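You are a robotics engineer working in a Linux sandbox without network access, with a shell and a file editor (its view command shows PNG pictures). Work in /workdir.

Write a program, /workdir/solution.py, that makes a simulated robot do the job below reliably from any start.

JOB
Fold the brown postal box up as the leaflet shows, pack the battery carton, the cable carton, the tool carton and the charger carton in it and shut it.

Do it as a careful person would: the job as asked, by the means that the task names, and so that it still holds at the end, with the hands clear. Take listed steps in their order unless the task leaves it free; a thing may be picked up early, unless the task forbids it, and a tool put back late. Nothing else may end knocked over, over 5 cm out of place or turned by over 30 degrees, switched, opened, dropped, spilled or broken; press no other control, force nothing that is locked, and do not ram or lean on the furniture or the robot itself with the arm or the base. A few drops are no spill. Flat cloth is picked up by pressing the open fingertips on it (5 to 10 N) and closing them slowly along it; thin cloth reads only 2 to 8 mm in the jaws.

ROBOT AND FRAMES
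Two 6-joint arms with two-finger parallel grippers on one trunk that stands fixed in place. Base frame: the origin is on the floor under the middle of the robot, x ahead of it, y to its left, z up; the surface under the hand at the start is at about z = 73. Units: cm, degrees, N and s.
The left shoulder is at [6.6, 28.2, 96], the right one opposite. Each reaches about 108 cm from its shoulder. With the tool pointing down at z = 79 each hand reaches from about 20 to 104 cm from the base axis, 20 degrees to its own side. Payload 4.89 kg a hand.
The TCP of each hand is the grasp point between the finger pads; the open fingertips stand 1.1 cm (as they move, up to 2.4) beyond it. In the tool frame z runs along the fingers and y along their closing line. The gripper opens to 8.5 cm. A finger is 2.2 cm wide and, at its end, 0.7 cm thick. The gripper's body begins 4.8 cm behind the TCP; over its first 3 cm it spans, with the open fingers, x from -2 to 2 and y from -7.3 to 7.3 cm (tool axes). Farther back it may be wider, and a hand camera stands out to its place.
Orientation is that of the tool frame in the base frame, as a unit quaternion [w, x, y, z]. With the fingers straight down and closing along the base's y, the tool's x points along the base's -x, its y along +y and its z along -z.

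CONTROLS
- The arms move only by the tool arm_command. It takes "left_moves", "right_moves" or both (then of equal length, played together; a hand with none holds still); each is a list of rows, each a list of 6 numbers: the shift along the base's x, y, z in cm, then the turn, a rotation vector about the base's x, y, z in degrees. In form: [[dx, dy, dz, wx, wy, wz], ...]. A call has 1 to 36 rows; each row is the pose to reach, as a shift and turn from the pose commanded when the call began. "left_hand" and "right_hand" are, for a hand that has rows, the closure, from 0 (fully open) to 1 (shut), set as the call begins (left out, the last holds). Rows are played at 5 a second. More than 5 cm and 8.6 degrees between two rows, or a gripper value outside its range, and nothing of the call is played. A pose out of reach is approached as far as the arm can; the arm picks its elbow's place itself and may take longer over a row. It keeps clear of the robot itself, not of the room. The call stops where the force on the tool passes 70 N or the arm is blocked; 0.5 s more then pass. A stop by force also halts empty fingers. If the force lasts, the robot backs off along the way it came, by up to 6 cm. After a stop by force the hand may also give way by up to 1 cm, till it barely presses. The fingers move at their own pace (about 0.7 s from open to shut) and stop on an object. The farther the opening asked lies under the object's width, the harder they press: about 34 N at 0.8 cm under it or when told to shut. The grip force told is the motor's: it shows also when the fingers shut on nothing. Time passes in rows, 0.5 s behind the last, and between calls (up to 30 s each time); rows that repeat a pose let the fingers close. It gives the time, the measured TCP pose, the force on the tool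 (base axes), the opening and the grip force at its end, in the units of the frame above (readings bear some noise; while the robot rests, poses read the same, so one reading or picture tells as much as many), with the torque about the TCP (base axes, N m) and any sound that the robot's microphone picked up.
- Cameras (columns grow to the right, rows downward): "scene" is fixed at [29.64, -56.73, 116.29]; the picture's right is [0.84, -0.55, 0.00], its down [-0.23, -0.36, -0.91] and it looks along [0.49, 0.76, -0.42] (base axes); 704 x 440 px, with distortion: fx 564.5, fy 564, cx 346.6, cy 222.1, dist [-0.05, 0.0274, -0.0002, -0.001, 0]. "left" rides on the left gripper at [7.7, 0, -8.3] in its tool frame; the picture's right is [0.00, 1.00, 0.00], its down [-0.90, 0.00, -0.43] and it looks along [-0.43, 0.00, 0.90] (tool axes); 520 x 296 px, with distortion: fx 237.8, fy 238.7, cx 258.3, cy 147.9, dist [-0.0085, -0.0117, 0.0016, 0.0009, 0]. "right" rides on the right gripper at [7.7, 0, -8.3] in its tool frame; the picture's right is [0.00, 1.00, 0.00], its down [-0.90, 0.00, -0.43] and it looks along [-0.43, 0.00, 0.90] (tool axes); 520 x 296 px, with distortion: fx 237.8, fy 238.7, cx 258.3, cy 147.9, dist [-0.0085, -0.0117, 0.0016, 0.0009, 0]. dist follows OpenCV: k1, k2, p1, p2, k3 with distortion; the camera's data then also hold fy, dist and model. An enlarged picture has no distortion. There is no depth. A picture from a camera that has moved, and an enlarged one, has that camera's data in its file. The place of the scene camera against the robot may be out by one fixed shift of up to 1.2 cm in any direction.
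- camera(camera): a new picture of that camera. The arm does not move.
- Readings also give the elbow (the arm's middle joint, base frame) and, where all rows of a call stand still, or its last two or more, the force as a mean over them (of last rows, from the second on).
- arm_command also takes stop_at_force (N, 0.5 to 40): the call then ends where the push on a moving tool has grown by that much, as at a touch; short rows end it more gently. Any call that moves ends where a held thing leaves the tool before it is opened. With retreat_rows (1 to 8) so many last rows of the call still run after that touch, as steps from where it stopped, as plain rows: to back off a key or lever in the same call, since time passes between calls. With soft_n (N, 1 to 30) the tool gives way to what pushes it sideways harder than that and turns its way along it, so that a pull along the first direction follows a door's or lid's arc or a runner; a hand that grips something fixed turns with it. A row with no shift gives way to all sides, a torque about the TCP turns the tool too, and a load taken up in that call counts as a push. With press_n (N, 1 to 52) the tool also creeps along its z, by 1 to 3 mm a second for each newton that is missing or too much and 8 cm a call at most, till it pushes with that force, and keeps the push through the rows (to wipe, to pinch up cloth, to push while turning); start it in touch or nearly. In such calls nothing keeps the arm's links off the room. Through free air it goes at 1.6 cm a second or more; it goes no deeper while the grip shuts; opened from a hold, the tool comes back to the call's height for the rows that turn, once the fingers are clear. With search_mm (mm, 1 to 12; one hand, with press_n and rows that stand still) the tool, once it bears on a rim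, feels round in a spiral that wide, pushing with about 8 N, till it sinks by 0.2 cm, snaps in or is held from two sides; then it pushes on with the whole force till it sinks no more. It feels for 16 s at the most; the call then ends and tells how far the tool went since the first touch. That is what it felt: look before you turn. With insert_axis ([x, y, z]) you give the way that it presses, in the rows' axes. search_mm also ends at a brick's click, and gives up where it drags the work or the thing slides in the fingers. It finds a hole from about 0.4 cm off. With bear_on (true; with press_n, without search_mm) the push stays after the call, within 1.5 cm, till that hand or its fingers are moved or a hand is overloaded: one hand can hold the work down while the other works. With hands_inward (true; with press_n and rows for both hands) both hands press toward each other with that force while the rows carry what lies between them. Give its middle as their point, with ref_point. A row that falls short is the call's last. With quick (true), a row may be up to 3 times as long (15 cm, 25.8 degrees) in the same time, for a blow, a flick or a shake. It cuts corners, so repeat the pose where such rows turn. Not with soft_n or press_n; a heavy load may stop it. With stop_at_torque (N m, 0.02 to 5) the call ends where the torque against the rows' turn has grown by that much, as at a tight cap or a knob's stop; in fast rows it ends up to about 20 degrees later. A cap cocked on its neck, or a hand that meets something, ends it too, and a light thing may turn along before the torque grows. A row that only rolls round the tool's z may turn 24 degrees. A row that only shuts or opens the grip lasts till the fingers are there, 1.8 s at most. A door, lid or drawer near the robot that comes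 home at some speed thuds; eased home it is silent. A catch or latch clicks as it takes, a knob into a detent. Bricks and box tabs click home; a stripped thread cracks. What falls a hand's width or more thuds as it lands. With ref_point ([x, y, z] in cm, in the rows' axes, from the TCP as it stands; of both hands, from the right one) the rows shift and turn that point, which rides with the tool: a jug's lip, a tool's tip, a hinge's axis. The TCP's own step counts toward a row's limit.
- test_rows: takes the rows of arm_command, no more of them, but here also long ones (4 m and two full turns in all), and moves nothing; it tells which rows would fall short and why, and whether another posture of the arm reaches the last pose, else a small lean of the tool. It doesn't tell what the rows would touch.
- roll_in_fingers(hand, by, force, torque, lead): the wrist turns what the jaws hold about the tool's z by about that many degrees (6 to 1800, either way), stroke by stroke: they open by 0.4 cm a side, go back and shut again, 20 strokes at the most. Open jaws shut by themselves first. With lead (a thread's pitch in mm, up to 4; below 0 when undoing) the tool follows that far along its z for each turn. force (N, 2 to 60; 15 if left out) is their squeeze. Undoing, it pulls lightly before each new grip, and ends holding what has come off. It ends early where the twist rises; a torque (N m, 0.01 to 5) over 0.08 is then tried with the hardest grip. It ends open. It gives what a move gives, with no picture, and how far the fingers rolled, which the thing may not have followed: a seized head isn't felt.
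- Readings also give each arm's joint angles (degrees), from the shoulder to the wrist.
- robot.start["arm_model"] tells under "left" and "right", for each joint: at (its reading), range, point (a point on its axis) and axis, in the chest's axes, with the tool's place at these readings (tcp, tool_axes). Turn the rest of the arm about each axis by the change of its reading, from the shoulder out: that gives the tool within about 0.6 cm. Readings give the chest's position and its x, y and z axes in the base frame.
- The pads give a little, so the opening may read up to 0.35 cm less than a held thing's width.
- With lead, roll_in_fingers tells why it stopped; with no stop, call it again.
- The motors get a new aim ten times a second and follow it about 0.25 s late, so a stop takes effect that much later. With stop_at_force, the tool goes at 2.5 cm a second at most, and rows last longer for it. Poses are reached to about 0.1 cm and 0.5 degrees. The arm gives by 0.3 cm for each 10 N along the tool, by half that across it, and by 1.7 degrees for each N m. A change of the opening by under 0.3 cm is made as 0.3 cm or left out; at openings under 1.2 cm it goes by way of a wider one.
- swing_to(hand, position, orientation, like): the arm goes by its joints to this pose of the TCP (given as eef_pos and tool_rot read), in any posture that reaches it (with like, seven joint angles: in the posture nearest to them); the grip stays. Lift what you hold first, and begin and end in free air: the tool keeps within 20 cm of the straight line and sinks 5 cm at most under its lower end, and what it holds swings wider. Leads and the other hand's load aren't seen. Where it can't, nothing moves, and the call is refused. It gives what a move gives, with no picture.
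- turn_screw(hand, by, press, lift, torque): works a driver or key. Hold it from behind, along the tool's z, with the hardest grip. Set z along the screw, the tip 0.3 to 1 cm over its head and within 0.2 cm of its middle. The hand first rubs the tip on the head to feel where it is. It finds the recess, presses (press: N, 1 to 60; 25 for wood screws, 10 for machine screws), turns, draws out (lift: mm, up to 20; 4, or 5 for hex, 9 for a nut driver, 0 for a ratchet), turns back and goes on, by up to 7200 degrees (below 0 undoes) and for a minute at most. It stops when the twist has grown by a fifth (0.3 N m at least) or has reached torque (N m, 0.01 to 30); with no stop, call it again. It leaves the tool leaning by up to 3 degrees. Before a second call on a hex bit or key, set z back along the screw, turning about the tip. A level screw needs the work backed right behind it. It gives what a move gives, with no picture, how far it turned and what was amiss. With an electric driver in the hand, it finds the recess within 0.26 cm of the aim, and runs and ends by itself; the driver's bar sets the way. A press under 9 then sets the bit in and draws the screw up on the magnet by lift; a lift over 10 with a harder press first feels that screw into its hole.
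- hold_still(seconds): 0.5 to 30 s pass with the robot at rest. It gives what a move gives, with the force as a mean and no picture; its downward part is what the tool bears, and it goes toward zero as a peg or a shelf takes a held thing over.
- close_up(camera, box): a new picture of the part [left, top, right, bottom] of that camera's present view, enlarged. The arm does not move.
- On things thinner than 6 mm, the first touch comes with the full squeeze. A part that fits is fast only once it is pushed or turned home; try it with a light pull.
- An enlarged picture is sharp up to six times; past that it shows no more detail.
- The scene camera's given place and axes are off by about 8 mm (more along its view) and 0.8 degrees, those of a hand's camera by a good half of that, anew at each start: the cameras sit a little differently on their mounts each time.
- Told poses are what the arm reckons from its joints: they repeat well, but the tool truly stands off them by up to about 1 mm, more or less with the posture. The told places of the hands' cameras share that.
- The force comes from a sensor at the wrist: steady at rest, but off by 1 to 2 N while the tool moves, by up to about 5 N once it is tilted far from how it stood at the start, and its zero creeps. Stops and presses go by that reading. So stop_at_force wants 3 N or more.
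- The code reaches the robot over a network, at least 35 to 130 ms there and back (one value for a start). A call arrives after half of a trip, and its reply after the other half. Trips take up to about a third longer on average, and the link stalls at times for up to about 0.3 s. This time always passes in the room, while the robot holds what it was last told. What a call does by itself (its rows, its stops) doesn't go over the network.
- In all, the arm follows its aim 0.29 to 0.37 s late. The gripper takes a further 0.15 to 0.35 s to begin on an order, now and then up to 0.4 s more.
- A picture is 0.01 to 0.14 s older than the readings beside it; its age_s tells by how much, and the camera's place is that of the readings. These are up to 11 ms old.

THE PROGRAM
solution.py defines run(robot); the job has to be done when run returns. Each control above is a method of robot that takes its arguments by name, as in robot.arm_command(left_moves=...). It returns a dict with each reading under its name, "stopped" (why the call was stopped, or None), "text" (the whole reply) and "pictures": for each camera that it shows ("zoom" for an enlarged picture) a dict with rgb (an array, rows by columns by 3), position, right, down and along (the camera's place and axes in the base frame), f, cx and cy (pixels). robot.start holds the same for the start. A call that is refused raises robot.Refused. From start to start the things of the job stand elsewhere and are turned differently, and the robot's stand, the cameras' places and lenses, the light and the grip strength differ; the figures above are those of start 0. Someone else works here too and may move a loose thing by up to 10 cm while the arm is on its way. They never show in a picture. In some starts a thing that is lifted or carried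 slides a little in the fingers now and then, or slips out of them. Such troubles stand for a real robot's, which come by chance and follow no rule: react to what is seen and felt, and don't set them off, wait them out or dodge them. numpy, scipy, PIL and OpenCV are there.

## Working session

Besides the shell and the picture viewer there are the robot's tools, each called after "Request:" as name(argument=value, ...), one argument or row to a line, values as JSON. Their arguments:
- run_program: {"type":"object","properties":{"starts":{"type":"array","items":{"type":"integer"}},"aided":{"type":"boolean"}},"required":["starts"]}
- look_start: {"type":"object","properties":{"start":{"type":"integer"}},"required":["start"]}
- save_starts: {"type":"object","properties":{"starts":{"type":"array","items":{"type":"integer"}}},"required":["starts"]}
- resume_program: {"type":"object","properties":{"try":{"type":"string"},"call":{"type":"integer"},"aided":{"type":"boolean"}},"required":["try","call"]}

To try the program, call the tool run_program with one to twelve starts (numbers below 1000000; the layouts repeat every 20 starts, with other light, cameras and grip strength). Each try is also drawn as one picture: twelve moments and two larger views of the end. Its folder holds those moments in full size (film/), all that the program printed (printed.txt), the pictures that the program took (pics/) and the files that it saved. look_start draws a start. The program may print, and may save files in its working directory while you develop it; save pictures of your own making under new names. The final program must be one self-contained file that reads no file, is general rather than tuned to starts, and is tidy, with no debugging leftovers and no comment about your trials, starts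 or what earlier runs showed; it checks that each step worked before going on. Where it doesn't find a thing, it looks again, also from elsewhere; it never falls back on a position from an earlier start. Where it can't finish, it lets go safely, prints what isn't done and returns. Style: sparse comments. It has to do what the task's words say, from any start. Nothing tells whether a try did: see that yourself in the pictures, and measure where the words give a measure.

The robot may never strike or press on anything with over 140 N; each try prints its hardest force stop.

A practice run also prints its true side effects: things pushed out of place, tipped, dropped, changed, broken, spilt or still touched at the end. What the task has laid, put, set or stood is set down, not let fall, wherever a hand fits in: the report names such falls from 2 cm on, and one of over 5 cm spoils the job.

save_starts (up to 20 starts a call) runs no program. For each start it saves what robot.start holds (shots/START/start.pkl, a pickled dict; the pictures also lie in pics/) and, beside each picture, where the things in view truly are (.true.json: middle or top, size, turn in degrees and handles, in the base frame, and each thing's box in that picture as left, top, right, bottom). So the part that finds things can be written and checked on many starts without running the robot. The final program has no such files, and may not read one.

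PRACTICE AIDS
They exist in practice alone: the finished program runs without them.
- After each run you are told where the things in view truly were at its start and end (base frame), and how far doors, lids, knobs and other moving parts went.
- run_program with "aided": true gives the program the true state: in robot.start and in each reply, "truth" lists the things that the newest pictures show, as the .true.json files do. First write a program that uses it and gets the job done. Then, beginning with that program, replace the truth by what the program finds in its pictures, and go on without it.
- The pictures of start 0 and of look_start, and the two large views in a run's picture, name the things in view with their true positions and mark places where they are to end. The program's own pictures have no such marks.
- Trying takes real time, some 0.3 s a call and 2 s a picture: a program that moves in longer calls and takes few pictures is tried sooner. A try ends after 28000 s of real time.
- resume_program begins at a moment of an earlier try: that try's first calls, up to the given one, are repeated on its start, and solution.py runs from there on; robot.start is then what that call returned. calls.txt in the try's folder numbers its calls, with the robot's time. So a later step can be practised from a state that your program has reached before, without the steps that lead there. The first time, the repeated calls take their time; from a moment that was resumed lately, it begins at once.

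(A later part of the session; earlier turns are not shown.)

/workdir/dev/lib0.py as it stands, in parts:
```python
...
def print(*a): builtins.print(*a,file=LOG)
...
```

View /workdir/start0/pics/000_scene.png

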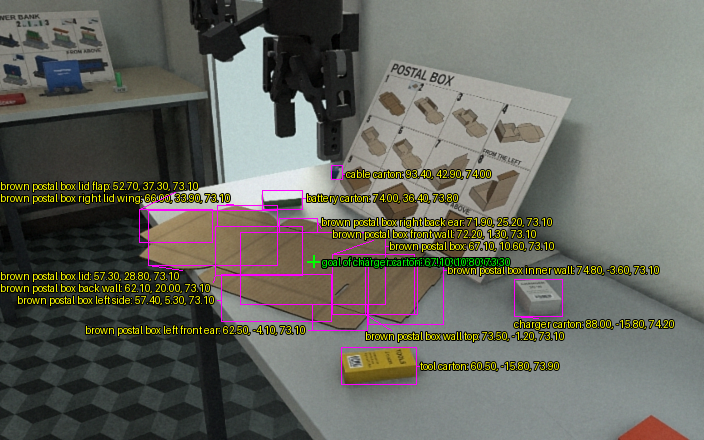

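```bash
cd /workdir && cat runs/011_start11/log.txt; cat runs/009_start9/log.txt | cut -c1-260; cat runs/010_start9/log.txt | cut -c1-260; cat dev/e3.py dev/e4.py dev/lib0.py; ls runs/011_start11 runs/002_start2/pics
```

```text
#2 t=6 hold: [54.1, 4.7, 73.1] 1.0 0  L [0.4, -1.8, 6.9] 3.52 R [0.5, -0.3, 0.0] 0.0
#3 t=9 drag: [50.8, 4.7, 73.1] 1.0 0  L [3.3, 0.9, 7.4] 3.52 R [0.4, -0.2, 0.0] 0.0
#6 t=12 hold: [50.8, 4.6, 73.1] 1.0 0  L [1.0, -8.0, 28.4] 3.6 R [0.1, -0.4, 0.1] 0.0
#8 t=18 pried: [50.9, 4.7, 73.1] 1.0 0 Ls=6 L [2.0, -5.3, 29.2] 3.64 R [0.0, 0.1, -0.5] 0.0
#9 t=21 rest: [50.9, 4.7, 73.1] 1.0 0  L [1.7, -5.2, 29.3] 3.64 R [0.3, 0.0, 0.0] 0.0
#10 t=25 bent: [50.9, 4.7, 73.1] 1.0 0  L [2.0, -4.9, 29.0] 3.64 R [-0.7, 0.8, 1.0] 0.0
#11 t=27 rest: [50.9, 4.7, 73.1] 1.0 0  L [1.9, -4.7, 29.1] 3.64 R [0.1, 0.4, 0.2] 0.0
#13 t=34 pried: [50.6, 4.8, 73.1] 1.0 0 Rs=8 L [-2.6, -2.1, 30.3] 3.64 R [0.2, -0.3, -0.4] 0.0
#14 t=36 rest: [50.6, 4.8, 73.1] 1.0 0  L [-2.5, -2.2, 30.7] 3.64 R [0.1, -0.2, -0.1] 0.0
#15 t=41 bent: [50.5, 4.8, 73.1] 0.0 0 Rs=134 L [-2.8, -2.2, 30.5] 3.64 R [2.0, -1.7, 3.7] 0.0
#16 t=43 rest: [50.5, 4.8, 73.1] 0.0 0 Rs=72 L [-3.0, -2.0, 30.7] 3.64 R [0.3, -1.1, -0.5] 0.0
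#19 t=52 ear bent: [50.5, 4.8, 73.1] 0.0 0 Rs=70 L [-2.4, -2.0, 30.5] 3.64 R [0.4, -0.6, -0.3] 0.0
#20 t=54 rest: [50.5, 4.8, 73.1] 0.0 0  L [-2.3, -1.9, 30.5] 3.64 R [0.2, 0.6, 0.1] 0.0
#22 t=63 ear bent: [50.1, 5.0, 73.1] -2.0 0 Rs=38 RFe=-2 L [-4.6, 4.9, 32.3] 3.68 R [-0.2, 0.1, 0.1] 0.0
#23 t=66 rest: [50.1, 5.0, 73.1] -2.0 0  L [-4.0, 4.8, 31.8] 3.68 R [-0.2, 0.3, 0.3] 0.0
#3 t=6.8  box [64.7, -5.9, 73.1] 0.0 0  FL [ 1.6 -0.7 39. ] FR [ 0.2 -0.4  0.2]
#4 t=8.1 [-13.48  -2.06   0.  ] box [64.7, -5.9, 73.1] 0.0 0  FL [ 2.1 -0.3 38.2] FR [-15.4  -1.9   3.5]
#5 t=9.3 (15, array([-13.31,  -2.08,   1.06])) box [64.8, -5.9, 73.1] 0.0 0 Ls=12 FL [ 1.9 -0.1 38.4] FR [-12.  -2.  -2.]
#6 t=10.6 (22, array([-13.15,  -2.09,   1.58])) box [64.8, -5.9, 73.1] 0.0 0 Ls=19 FL [ 2.  -0.3 37.9] FR [-11.   -3.1  -2. ]
#7 t=11.9 (30, array([-12.86,  -2.09,   2.25])) box [64.8, -5.9, 73.1] 0.0 0 Ls=27 FL [ 1.8 -0.2 38. ] FR [-10.9  -2.5   0. ]
#8 t=13.1 (38, array([-12.52,  -2.11,   2.86])) box [64.8, -5.9, 73.1] 0.0 0 Ls=36 FL [ 1.9 -0.1 37.9] FR [-10.5  -2.4   1.7]
#9 t=15.8  box [64.8, -5.9, 73.1] 0.0 0 Ls=14 FL [ 0.8 -0.4 38.4] FR [0.6 0.  0. ]
#11 t=18.3 [-13.22  -3.03   0.84] box [64.8, -5.9, 73.1] 0.0 0 Ls=18 FL [ 1.2 -0.3 37.9] FR [-8.4  0.3  0.9]
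#12 t=19.8 [-12.16  -3.12   2.25] box [65.2, -5.8, 73.1] 1.0 0 Ls=36 FL [ 1.5 -0.3 40.2] FR [-16.8  -3.1   6.8]
#13 t=21.2 [-10.21  -3.     2.54] box [65.5, -5.7, 73.1] 2.0 0 Ls=59 FL [ 2.6  0.4 38.9] FR [-4.2  0.2  1.2]
#14 t=23.1 [-14.1   -3.03   2.59] box [65.5, -5.7, 73.1] 2.0 0 Ls=27 FL [ 2.2  0.3 39.3] FR [ 0.4 -0.4  0.4]
#15 t=25.4 [-8.87 -3.08  3.01] box [65.5, -5.7, 73.1] 2.0 0 Ls=27 FL [ 2.2  0.4 39.3] FR [ 0.4 -0.6 -0.5]
#16 t=27.2 [-12.09  -3.     3.06] box [65.5, -5.7, 73.1] 2.0 0 Ls=27 FL [ 1.9  0.4 39.2] FR [ 0.9  0.1 -0.3]
#17 t=29.1 [-8.9  -3.06  3.05] box [65.5, -5.7, 73.1] 2.0 0 Ls=27 FL [ 1.6  0.5 39.2] FR [ 0.5 -0.3  0. ]
#18 t=30.6 [-7.55 -3.02  3.02] box [65.5, -5.7, 73.1] 2.0 0 Ls=27 FL [ 1.9  0.4 39. ] FR [ 0.3 -0.3  0. ]
#19 t=32.6 [-12.1   -3.     3.03] box [65.5, -5.7, 73.1] 2.0 0 Ls=27 FL [ 1.6  0.5 39.5] FR [ 0.6 -0.7  0. ]
#20 t=34.5 [-8.93 -3.03  3.01] box [65.5, -5.7, 73.1] 2.0 0 Ls=27 FL [ 1.7  0.3 39.3] FR [ 0.8 -0.3  0.4]
#21 t=35.9 [-7.57 -3.02  3.03] box [65.5, -5.7, 73.1] 2.0 0 Ls=27 FL [ 1.6  0.3 39.4] FR [ 0.2 -0.4 -0.1]
#22 t=37.4 [-6.64 -3.07  2.83] box [65.5, -5.7, 73.1] 2.0 0 Ls=27 FL [ 1.3  0.6 39.2] FR [-0.2  0.  -0.1]
#23 t=39.5 [-11.12  -3.     3.03] box [65.5, -5.7, 73.1] 1.0 0 Ls=27 FL [ 1.3  0.8 39.5] FR [ 0.6  0.  -0.4]
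#24 t=48.0  box [65.5, -5.7, 73.1] 1.0 0 Ls=27 FL [ 0.9  0.8 39.5] FR [ 0.6  0.4 -0.2]
#25 t=56.5  box [65.4, -5.7, 73.1] 1.0 0 Ls=27 FL [ 0.9  0.7 39.4] FR [ 0.6  0.1 -0.1]
#26 t=65.1  box [65.4, -5.7, 73.1] 1.0 0 Ls=27 FL [ 0.7  0.7 39.6] FR [ 0.6  0.2 -0.4]
#2 t=25.7  box [65.5, -5.7, 73.1] 2.0 0 Ls=27 FL [ 2.2  0.5 39.4] FR [ 0.6 -0.3  0.3]
#3 t=27.9  box [65.5, -5.7, 73.1] 2.0 0 Ls=61 FL [ 2.6  0.4 39.1] FR [-5.  -0.8  2. ]
#4 t=29.4  box [65.5, -5.7, 73.1] 2.0 0 Ls=75 FL [ 2.5  0.6 39. ] FR [-4.  -0.6  1. ]
#5 t=31.1 90 box [65.5, -5.7, 73.1] 2.0 0 Ls=89 FL [ 2.   0.5 39.4] FR [-3.1 -0.2 -1.5]
      [-3.08, -0.21, -1.52]
#6 t=33.3 free box [65.5, -5.7, 73.1] 2.0 0 Ls=45 FL [ 2.   0.4 39.1] FR [ 0.4 -0.4 -0.3]
      None
#8 t=35.9  box [65.5, -5.7, 73.1] 2.0 0 Ls=76 FL [ 1.8  0.6 39.4] FR [-1.8 -0.1 -1.5]
      [-1.7, -0.13, -1.35]
#9 t=37.3 90 box [65.5, -5.7, 73.1] 2.0 0 Ls=90 FL [ 1.9  0.4 39.4] FR [-3.1  0.2 -1.5]
      [-3.16, -0.1, -1.39]
#10 t=39.2 120 box [66.0, -5.4, 73.1] 4.0 0 Ls=99 FL [19.2  1.4 38.7] FR [-24.3  -4.7  12.4]
      [-25.52, -4.28, 12.7]
#11 t=40.9 105 box [66.0, -5.4, 73.1] 4.0 0 Ls=94 FL [10.2  1.8 40.7] FR [-5.3 -0.9 -0.9]
      [-5.37, -0.89, -0.65]
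#12 t=42.5 90 box [66.0, -5.4, 73.1] 4.0 0 Ls=83 FL [ 6.3  2.5 40.9] FR [-1.4  0.1 -0.3]
      [-1.21, -0.23, -0.52]
#13 t=44.8 free box [66.0, -5.4, 73.1] 4.0 0 Ls=53 FL [ 5.9  2.6 40.9] FR [-0.3  0.1 -0.3]
      None
#15 t=47.5 90 box [66.0, -5.4, 73.1] 4.0 0 Ls=83 FL [ 5.5  2.1 40.9] FR [-1.6  0.3 -0.1]
      [-1.9, 0.29, -0.37]
#16 t=49.4 120 box [66.1, -5.4, 73.1] 4.0 0 Ls=98 FL [18.1  1.  37.9] FR [-24.1  -3.5  15. ]
      [-25.58, -3.91, 15.1]
#17 t=51.2 150 box [66.2, -5.0, 73.1] 7.0 0 Ls=128 LBe=-69 B=1 FL [25.8  3.3 39.6] FR [-15.7   1.1  25.5]
      [-15.0, 0.84, 25.01]
#18 t=53.1 120 box [66.0, -5.1, 73.1] 7.0 0 Ls=122 LBe=-65 B=1 FL [ 9.5  7.3 42.3] FR [ 0.2  0.  -0.5]
      [0.15, 0.38, -0.22]
#19 t=55.0 90 box [66.0, -5.1, 73.1] 7.0 0 Ls=122 LBe=-65 FL [ 7.5  6.5 40.5] FR [-0.3 -0.3 -0.4]
      [-0.33, -0.1, -0.27]
#20 t=57.2 free box [65.9, -5.1, 73.1] 7.0 0 Ls=122 LBe=-65 FL [ 6.8  6.  40.8] FR [ 0.2 -0.2  0.2]
      None
#22 t=60.1 90 box [65.9, -5.1, 73.1] 7.0 0 Ls=122 LBe=-65 FL [ 6.   5.6 40.8] FR [-0.2  0.3  0. ]
      [-0.22, 0.14, -0.19]
#23 t=62.6 150 box [66.0, -5.1, 73.1] 8.0 0 Ls=124 LBe=-68 FL [11.4  5.  38.7] FR [-26.5  -4.7  27.5]
      [-27.04, -4.78, 27.51]
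#24 t=63.7 172 box [66.0, -5.1, 73.1] 8.0 0 Ls=128 LBe=-47 FL [-0.3  1.2  5.7] FR [-3.3  0.2  3.2] stops so far: 1, the hardest at 77 N stopped in row 4 (right hand): the force on the tool passed 
      [-42.69, -8.63, 57.48]
#25 t=65.6 150 box [66.0, -5.1, 73.1] 8.0 0 Ls=134 LBe=-52 FL [7.7 0.2 3.4] FR [-10.1   2.5  15.9] stops so far: 1, the hardest at 77 N
      [-10.23, 2.46, 16.0]
#26 t=67.5 120 box [66.0, -5.1, 73.1] 8.0 0 Ls=109 LBe=-36 FL [-0.3  1.2  5. ] FR [-1.6 -0.8 -1. ] stops so far: 1, the hardest at 77 N
      [-1.54, -0.73, -0.74]
#27 t=70.2 90 box [66.0, -5.1, 73.1] 8.0 0 Ls=82 LBe=-36 FL [-0.8  1.   4.9] FR [ 0.6 -0.2 -0.5] stops so far: 1, the hardest at 77 N
      [0.24, 0.03, -0.26]
#28 t=72.5 free box [66.0, -5.1, 73.1] 8.0 0 Ls=82 LBe=-36 FL [-0.9  1.2  5. ] FR [ 0.5  0.2 -0.1] stops so far: 1, the hardest at 77 N
      None
#30 t=75.2 90 box [66.0, -5.1, 73.1] 8.0 0 Ls=82 LBe=-36 FL [-0.7  0.9  4.8] FR [ 0.2  0.  -0.2] stops so far: 1, the hardest at 77 N
      [0.0, -0.1, -0.33]
#31 t=76.9 110 box [66.0, -5.1, 73.1] 8.0 0 Ls=98 LBe=-36 FL [-0.8  1.   5. ] FR [-2.1 -0.1 -0.5] stops so far: 1, the hardest at 77 N
      [-1.79, 0.04, 0.02]
def run(robot):
    b=Bot(robot); o,B=b.box()
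    def P(R,u,v,z,mu=0,mv=0):
        return o+B@place(R,[((1,0,0),u,mu),((0,1,0),v,mv),((0,0,1),z,-1)]),B@R
    RL=rm([-30,0,0])@frame([0,0,-1],[0,-1,0]); RR=DOWN
    b.move(left=P(RL,0,5,5),right=P(RR,-14,-3,5,1),left_hand=0,right_hand=1)
    b.move(left=P(RL,0,5,-.6),right=P(RR,-13.8,-2,.0,1),step=2)
    b.move(left=P(RL,-.45,5,-.6),step=.08,hold=2,press_n=40,bear_on=True,insert_axis=[0,0,-1]); b.state()
    loc=lambda: B.T@(b.pose('right')[0]-P(RR,0,0,0,1)[0])
    e=-13.5; d=.6; L=4.85-d
    b.move(right=P(RR,e+d,-2,.0,1),step=.3); b.state(loc())
    for a0,a1 in ((0,15),(15,22),(22,30),(30,38)):
        b.move(right=[P(RR,e+4.85-L*np.cos(t),-2,.0+4.7*np.sin(t),1) for t in np.radians(np.linspace(a0,a1,4)[1:])]); b.state((a1,loc()))
    b.move(right=[P(RR,-13,-2,1.5,1),P(RR,-14,-2,.3,1)],step=.5,hold=2); b.state()
    if b.T['brown postal box left side']['now']<5: return
    RR=rm([0,-12,0])@RR
    o,B=b.box()
    b.move(right=P(RR,-14,-3,.05,1))
    for u,z in ((-12.8,.8),(-11.5,2),(-10,2.5),(-14,2.5),(-8.8,3.0),(-12,3.0),(-8.8,3.),(-7.5,3.),(-12,3.),(-8.8,3.),(-7.5,3.),(-6.5,2.8),(-11,3.)):
        b.move(right=P(RR,u,-3,z,1),step=1,hold=2); b.state(loc())
    for i in range(3): b.call('hold_still',seconds=8); b.state()
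def run(robot):
    b=Bot(robot); b.call('camera',camera='scene'); o,B=b.box()
    B=rm([0,0,1.5])
    def P(R,u,v,z,mu=0,mv=0):
        return o+B@place(R,[((1,0,0),u,mu),((0,1,0),v,mv),((0,0,1),z,-1)]),B@R
    RR=DOWN
    def at(a,r=4.0):
        t=np.radians(a); return P(RR,-8.65-r*np.cos(t)-.15*np.sin(t),-3,.15+r*np.sin(t)-.15*np.cos(t),1)
    b.move(right=P(RR,-13.6,-3,1,1),hold=3); b.state()
    b.move(right=[P(RR,-13,-3,1,1),P(RR,-12.1,-3,2.2,1),P(RR,-11,-3,3.1,1)],step=1,hold=3); b.state()
    b.move(right=P(RR,-10,-3,3.5,1),hold=3); b.state()
    cur=75
    for tg in (90,None,75,90,120,105,90,None,90,120,150,120,90,None,90,150,172,150,120,90,None,90,110):
        if tg is None:
            b.move(right=[at(90),P(RR,-11,-3,2.5,1),P(RR,-13,-3,1.5,1)],step=1.5,hold=3); b.state('free'); 
            b.move(right=[P(RR,-11,-3,3,1)],step=1.5); cur=90
        elif tg<90:
            b.move(right=P(RR,-10,-3,3.5,1),hold=3); b.state()
        else:
            b.move(right=[at(a) for a in np.linspace(cur,tg,2+int(abs(tg-cur)/12))[1:]],step=1.5,hold=3); b.state(tg); cur=tg
        print('     ',b.last.get('right_mean force'))
import numpy as np, cv2, pickle
from scipy.spatial.transform import Rotation as Rot
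LOG=open("log.txt","w",buffering=1)
import builtins
def print(*a): builtins.print(*a,file=LOG)
np.set_printoptions(precision=2,suppress=True,linewidth=200)
def unit(v):
    v=np.array(v,float); return v/np.linalg.norm(v)
def frame(z,x):
    z=unit(z); x=np.array(x,float); x=unit(x-z*(x@z)); return np.column_stack([x,np.cross(z,x),z])
def quat(q): return Rot.from_quat([q[1],q[2],q[3],q[0]]).as_matrix()
def rv(R): return np.degrees(Rot.from_matrix(R).as_rotvec())
def rm(v): return Rot.from_rotvec(np.radians(v)).as_matrix()
DOWN=frame([0,0,-1],[-1,0,0])
SH={'left side':'Ls','right side':'Rs','left front ear':'LFe','right front ear':'RFe','left back ear':'LBe','right back ear':'RBe','front wall':'F','wall top':'T','inner wall':'I','back wall':'B','lid':'Lid','left lid wing':'Lw','right lid wing':'Rw','lid flap':'Fl'}
class Bot:
    def __init__(s,robot):
        s.r=robot; s.last=robot.start; s.cmd={}; s.T={}; s.n=0
        for h in ('left','right'): s.sync(h)
        s.note(robot.start)
    def note(s,r):
        for t in r.get('truth',{}).get('things',[]) if isinstance(r.get('truth'),dict) else r.get('truth',[]): s.T[t['name']]=t; t['n']=s.n
    def call(s,name,**kw):
        r=getattr(s.r,name)(**kw); s.n+=1; s.note(r)
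        if 'left_eef_pos' in r: s.last=r
        return r
    def pose(s,h): return np.array(s.last[h+'_eef_pos']),quat(s.last[h+'_tool_rot'])
    def force(s,h): return np.array(s.last[h+'_ft_force'])
    def sync(s,h): s.cmd[h]=s.pose(h)
    def state(s,tag=''):
        b=s.T['brown postal box']
        extra=[l[:60] for l in s.last['text'].split('\n') if not l.startswith(('left','right','chest','clock'))]
        print(f"#{s.n} t={s.last['clock']} {tag} box",b['centre'],b['yaw'],b['tilt'],' '.join(f"{v}={s.T['brown postal box '+k]['now']:.0f}"+('' if s.T['brown postal box '+k]['n']==s.n else '?') for k,v in SH.items() if 'brown postal box '+k in s.T and abs(s.T['brown postal box '+k]['now'])>0.5),'FL',s.force('left'),'FR',s.force('right'),*extra)
    def move(s,left=None,right=None,step=4.0,turn=7.5,hold=0,**kw):
        P={h:(p if isinstance(p,list) else [p]) for h,p in (('left',left),('right',right)) if p is not None}
        m=max(len(p) for p in P.values())
        rows={h:[] for h in P}; cur={h:s.cmd[h] for h in P}
        for i in range(m):
            tg={h:(np.array(P[h][min(i,len(P[h])-1)][0],float),P[h][min(i,len(P[h])-1)][1]) for h in P}
            n=max(1,*[int(np.ceil(max(np.linalg.norm(tg[h][0]-cur[h][0])/step,np.linalg.norm(rv(tg[h][1]@cur[h][1].T))/turn))) for h in P])
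            for h in P:
                w=rv(tg[h][1]@cur[h][1].T)
                rows[h]+=[(cur[h][0]+(tg[h][0]-cur[h][0])*k/n,rm(w*k/n)@cur[h][1]) for k in range(1,n+1)]
                cur[h]=tg[h]
        for h in P: rows[h]+=[rows[h][-1]]*hold
        N=len(next(iter(rows.values())))
        for a in range(0,N,36):
            args={h+'_moves':[[float(x) for x in (*(p-s.cmd[h][0]),*rv(R@s.cmd[h][1].T))] for p,R in rows[h][a:a+36]] for h in P}
            r=s.call('arm_command',**args,**kw)
            for h in P: s.cmd[h]=rows[h][a:a+36][-1]
            if r['stopped'] or 'press_n' in kw:
                for h in P: s.sync(h)
                if r['stopped']: break
        return r
    def box(s):
        b=s.T['brown postal box']; a=np.radians(b['yaw'])
        return np.array([*b['centre'][:2],73.0]),rm([0,0,b['yaw']])
def proj(p,X):
    d=np.array(X)-p['position']; z=d@p['along']
    return np.array([p['cx']+p['f']*(d@p['right'])/z,p['cy']+p['f']*(d@p['down'])/z])
def zoom(b,cam,X,w):
    if cam=='scene': p=b.r.start['pictures'].get('scene') or b.call('camera',camera='scene')['pictures']['scene']; W,H=704,440
    else:
        t,R=b.pose(cam); W,H=520,296
        p=dict(position=t+R@[7.7,0,-8.3],right=R@[0,1,0],down=R@[-.902,0,-.43],along=R@[-.43,0,.902],f=238,cx=259,cy=148)
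    u=proj(p,X); h=w*H/W
    l=int(np.clip(u[0]-w/2,0,W-w)); t=int(np.clip(u[1]-h/2,0,H-h))
    return b.call('close_up',camera=cam,box=[l,t,l+w,t+int(h)])
TIPC=np.array([[x,y,2.4] for x in (-1.1,1.1) for y in (-.75,.75)])
def place(R,cons):
    """TCP such that, for each (n,d,mode): fingertip's min (mode -1), max (+1) or middle (0) of n.x equals d"""
    A=[];bb=[]
    for n,d,m in cons:
        s=TIPC@R.T@np.array(n,float); A.append(n); bb.append(d-(s.min() if m<0 else s.max() if m>0 else s.mean()))
    return np.linalg.solve(np.array(A,float),np.array(bb))
runs/002_start2/pics:
000_left.json
000_left.png
000_right.json
000_right.png
000_scene.json
000_scene.png
003_right.json
003_right.png
004_zoom.json
004_zoom.png
005_zoom.json
005_zoom.png
006_zoom.json
006_zoom.png
007_zoom.json
007_zoom.png
008_zoom.json
008_zoom.png
009_zoom.json
009_zoom.png
010_zoom.json
010_zoom.png
013_right.json
013_right.png
014_zoom.json
014_zoom.png
015_zoom.json
015_zoom.png
016_zoom.json
016_zoom.png

runs/011_start11:
calls.txt
film
film.png
log.txt
pics
printed.txt
rec.pkl
solution.py
```

```bash
cd /workdir && python3 -c "
import cv2,numpy as np
fs=['004','005','006','007','008','009','010','014']
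im=[cv2.imread(f'runs/002_start2/pics/{f}_zoom.png') for f in fs]
print([i.shape for i in im])
im=[cv2.resize(cv2.rotate(i,cv2.ROTATE_180),(780,442)) for i in im]
cv2.imwrite('tmp/leaf.png',np.vstack([np.hstack(im[i:i+2]) for i in range(0,8,2)]))
"; rm tmp/rec.pkl; df -h /workdir | tail -1; cat shots/11/pics/000_scene.true.json | head -c 5000
```

```text
[(295, 520, 3), (295, 520, 3), (295, 520, 3), (295, 520, 3), (295, 520, 3), (295, 520, 3), (295, 520, 3), (295, 520, 3)]
/dev/vda        252G  1.5G   80G   2% /
{"time_s": 0.0, "things": [{"name": "brown postal box", "centre": [54.1, 4.7, 73.1], "size": [17.3, 16.3, 0.3], "yaw": 1.0, "tilt": 0, "foot_top_z": [73.0, 73.3], "box": [267, 250, 405, 300]}, {"name": "battery carton", "centre": [42.0, 40.5, 73.8], "size": [4.8, 7.4, 1.7], "yaw": 22.0, "tilt": 0, "foot_top_z": [73.0, 74.7], "box": [190, 214, 230, 232]}, {"name": "brown postal box inside", "top": [54.1, 4.9, 73.3], "size": [14.6, 12.6], "yaw": 1.0}, {"name": "cable carton", "centre": [68.2, 41.0, 74.0], "size": [4.2, 6.6, 2.0], "yaw": -48.0, "tilt": 0, "foot_top_z": [73.0, 75.0], "box": [308, 201, 337, 217]}, {"name": "tool carton", "centre": [50.7, -32.8, 73.9], "size": [3.4, 8.4, 1.8], "yaw": 105.0, "tilt": 0, "foot_top_z": [73.0, 74.8], "box": [415, 359, 491, 416]}, {"name": "charger carton", "centre": [64.1, -21.8, 74.2], "size": [4.4, 5.4, 2.4], "yaw": 162.0, "tilt": 0, "foot_top_z": [73.0, 75.4], "box": [463, 302, 511, 337]}, {"name": "brown postal box right lid wing", "centre": [63.8, 25.9, 73.1], "handles": [[65.2, 27.0, 73.1]], "moves": "turns", "axis": [0.02, -1.0, 0.0], "pivot": [61.9, 25.6, 73.1], "now": 0.0, "shut_open": [90.0, 0.0], "box": [312, 224, 349, 243]}, {"name": "brown postal box inner wall", "centre": [54.4, -11.5, 73.1], "handles": [[54.4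, -13.1, 73.1]], "moves": "turns", "axis": [-1.0, -0.02, 0.0], "pivot": [54.3, -9.1, 73.1], "now": 0.0, "shut_open": [90.0, 0.0], "box": [322, 293, 440, 329]}, {"name": "brown postal box right front ear", "centre": [65.4, -5.9, 73.1], "handles": [[65.0, -8.2, 73.1]], "moves": "turns", "axis": [-1.0, -0.02, 0.0], "pivot": [65.4, -3.0, 73.1], "now": -0.0, "shut_open": [90.0, 0.0], "box": [405, 274, 445, 294]}, {"name": "brown postal box wall top", "centre": [54.3, -8.7, 73.1], "moves": "turns", "axis": [-1.0, -0.02, 0.0], "pivot": [54.3, -8.4, 73.1], "now": -0.0, "shut_open": [90.0, 0.0], "box": [320, 291, 422, 314]}, {"name": "postal box leaflet", "centre": [79.0, 0.7, 86.3], "size": [42.0, 19.3, 26.5], "yaw": -89.0, "tilt": 0, "foot_top_z": [73.0, 99.5], "box": [366, 101, 610, 315]}, {"name": "brown postal box front wall", "centre": [54.3, -5.9, 73.1], "moves": "turns", "axis": [-1.0, -0.02, 0.0], "pivot": [54.2, -3.5, 73.1], "now": -0.0, "shut_open": [90.0, 0.0], "box": [304, 280, 423, 314]}, {"name": "brown postal box lid flap", "centre": [53.6, 35.0, 73.1], "handles": [[53.6, 36.3, 73.1]], "moves": "turns", "axis": [1.0, 0.02, 0.0], "pivot": [53.6, 33.0, 73.1], "now": 0.0, "shut_open": [90.0, 0.0], "box": [238, 220, 307, 233]}, {"name": "brown postal box right back ear", "centre": [65.0, 15.4, 73.1], "handles": [[64.6, 17.5, 73.1]], "moves": "turns", "axis": [1.0, 0.02, 0.0], "pivot": [65.1, 12.7, 73.1], "now": 0.0, "shut_open": [90.0, 0.0], "box": [345, 240, 379, 251]}, {"name": "brown postal box lid", "centre": [53.7, 25.4, 73.1], "moves": "turns", "axis": [1.0, 0.02, 0.0], "pivot": [53.9, 17.7, 73.1], "now": 0.0, "shut_open": [90.0, 0.0], "box": [235, 224, 342, 255]}, {"name": "red pressure pad", "centre": [61.5, -49.5, 74.3], "size": [12.3, 5.8, 0.8], "yaw": -90.0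, "tilt": 0, "foot_top_z": [73.9, 74.7], "box": [587, 398, 706, 448]}]}
```

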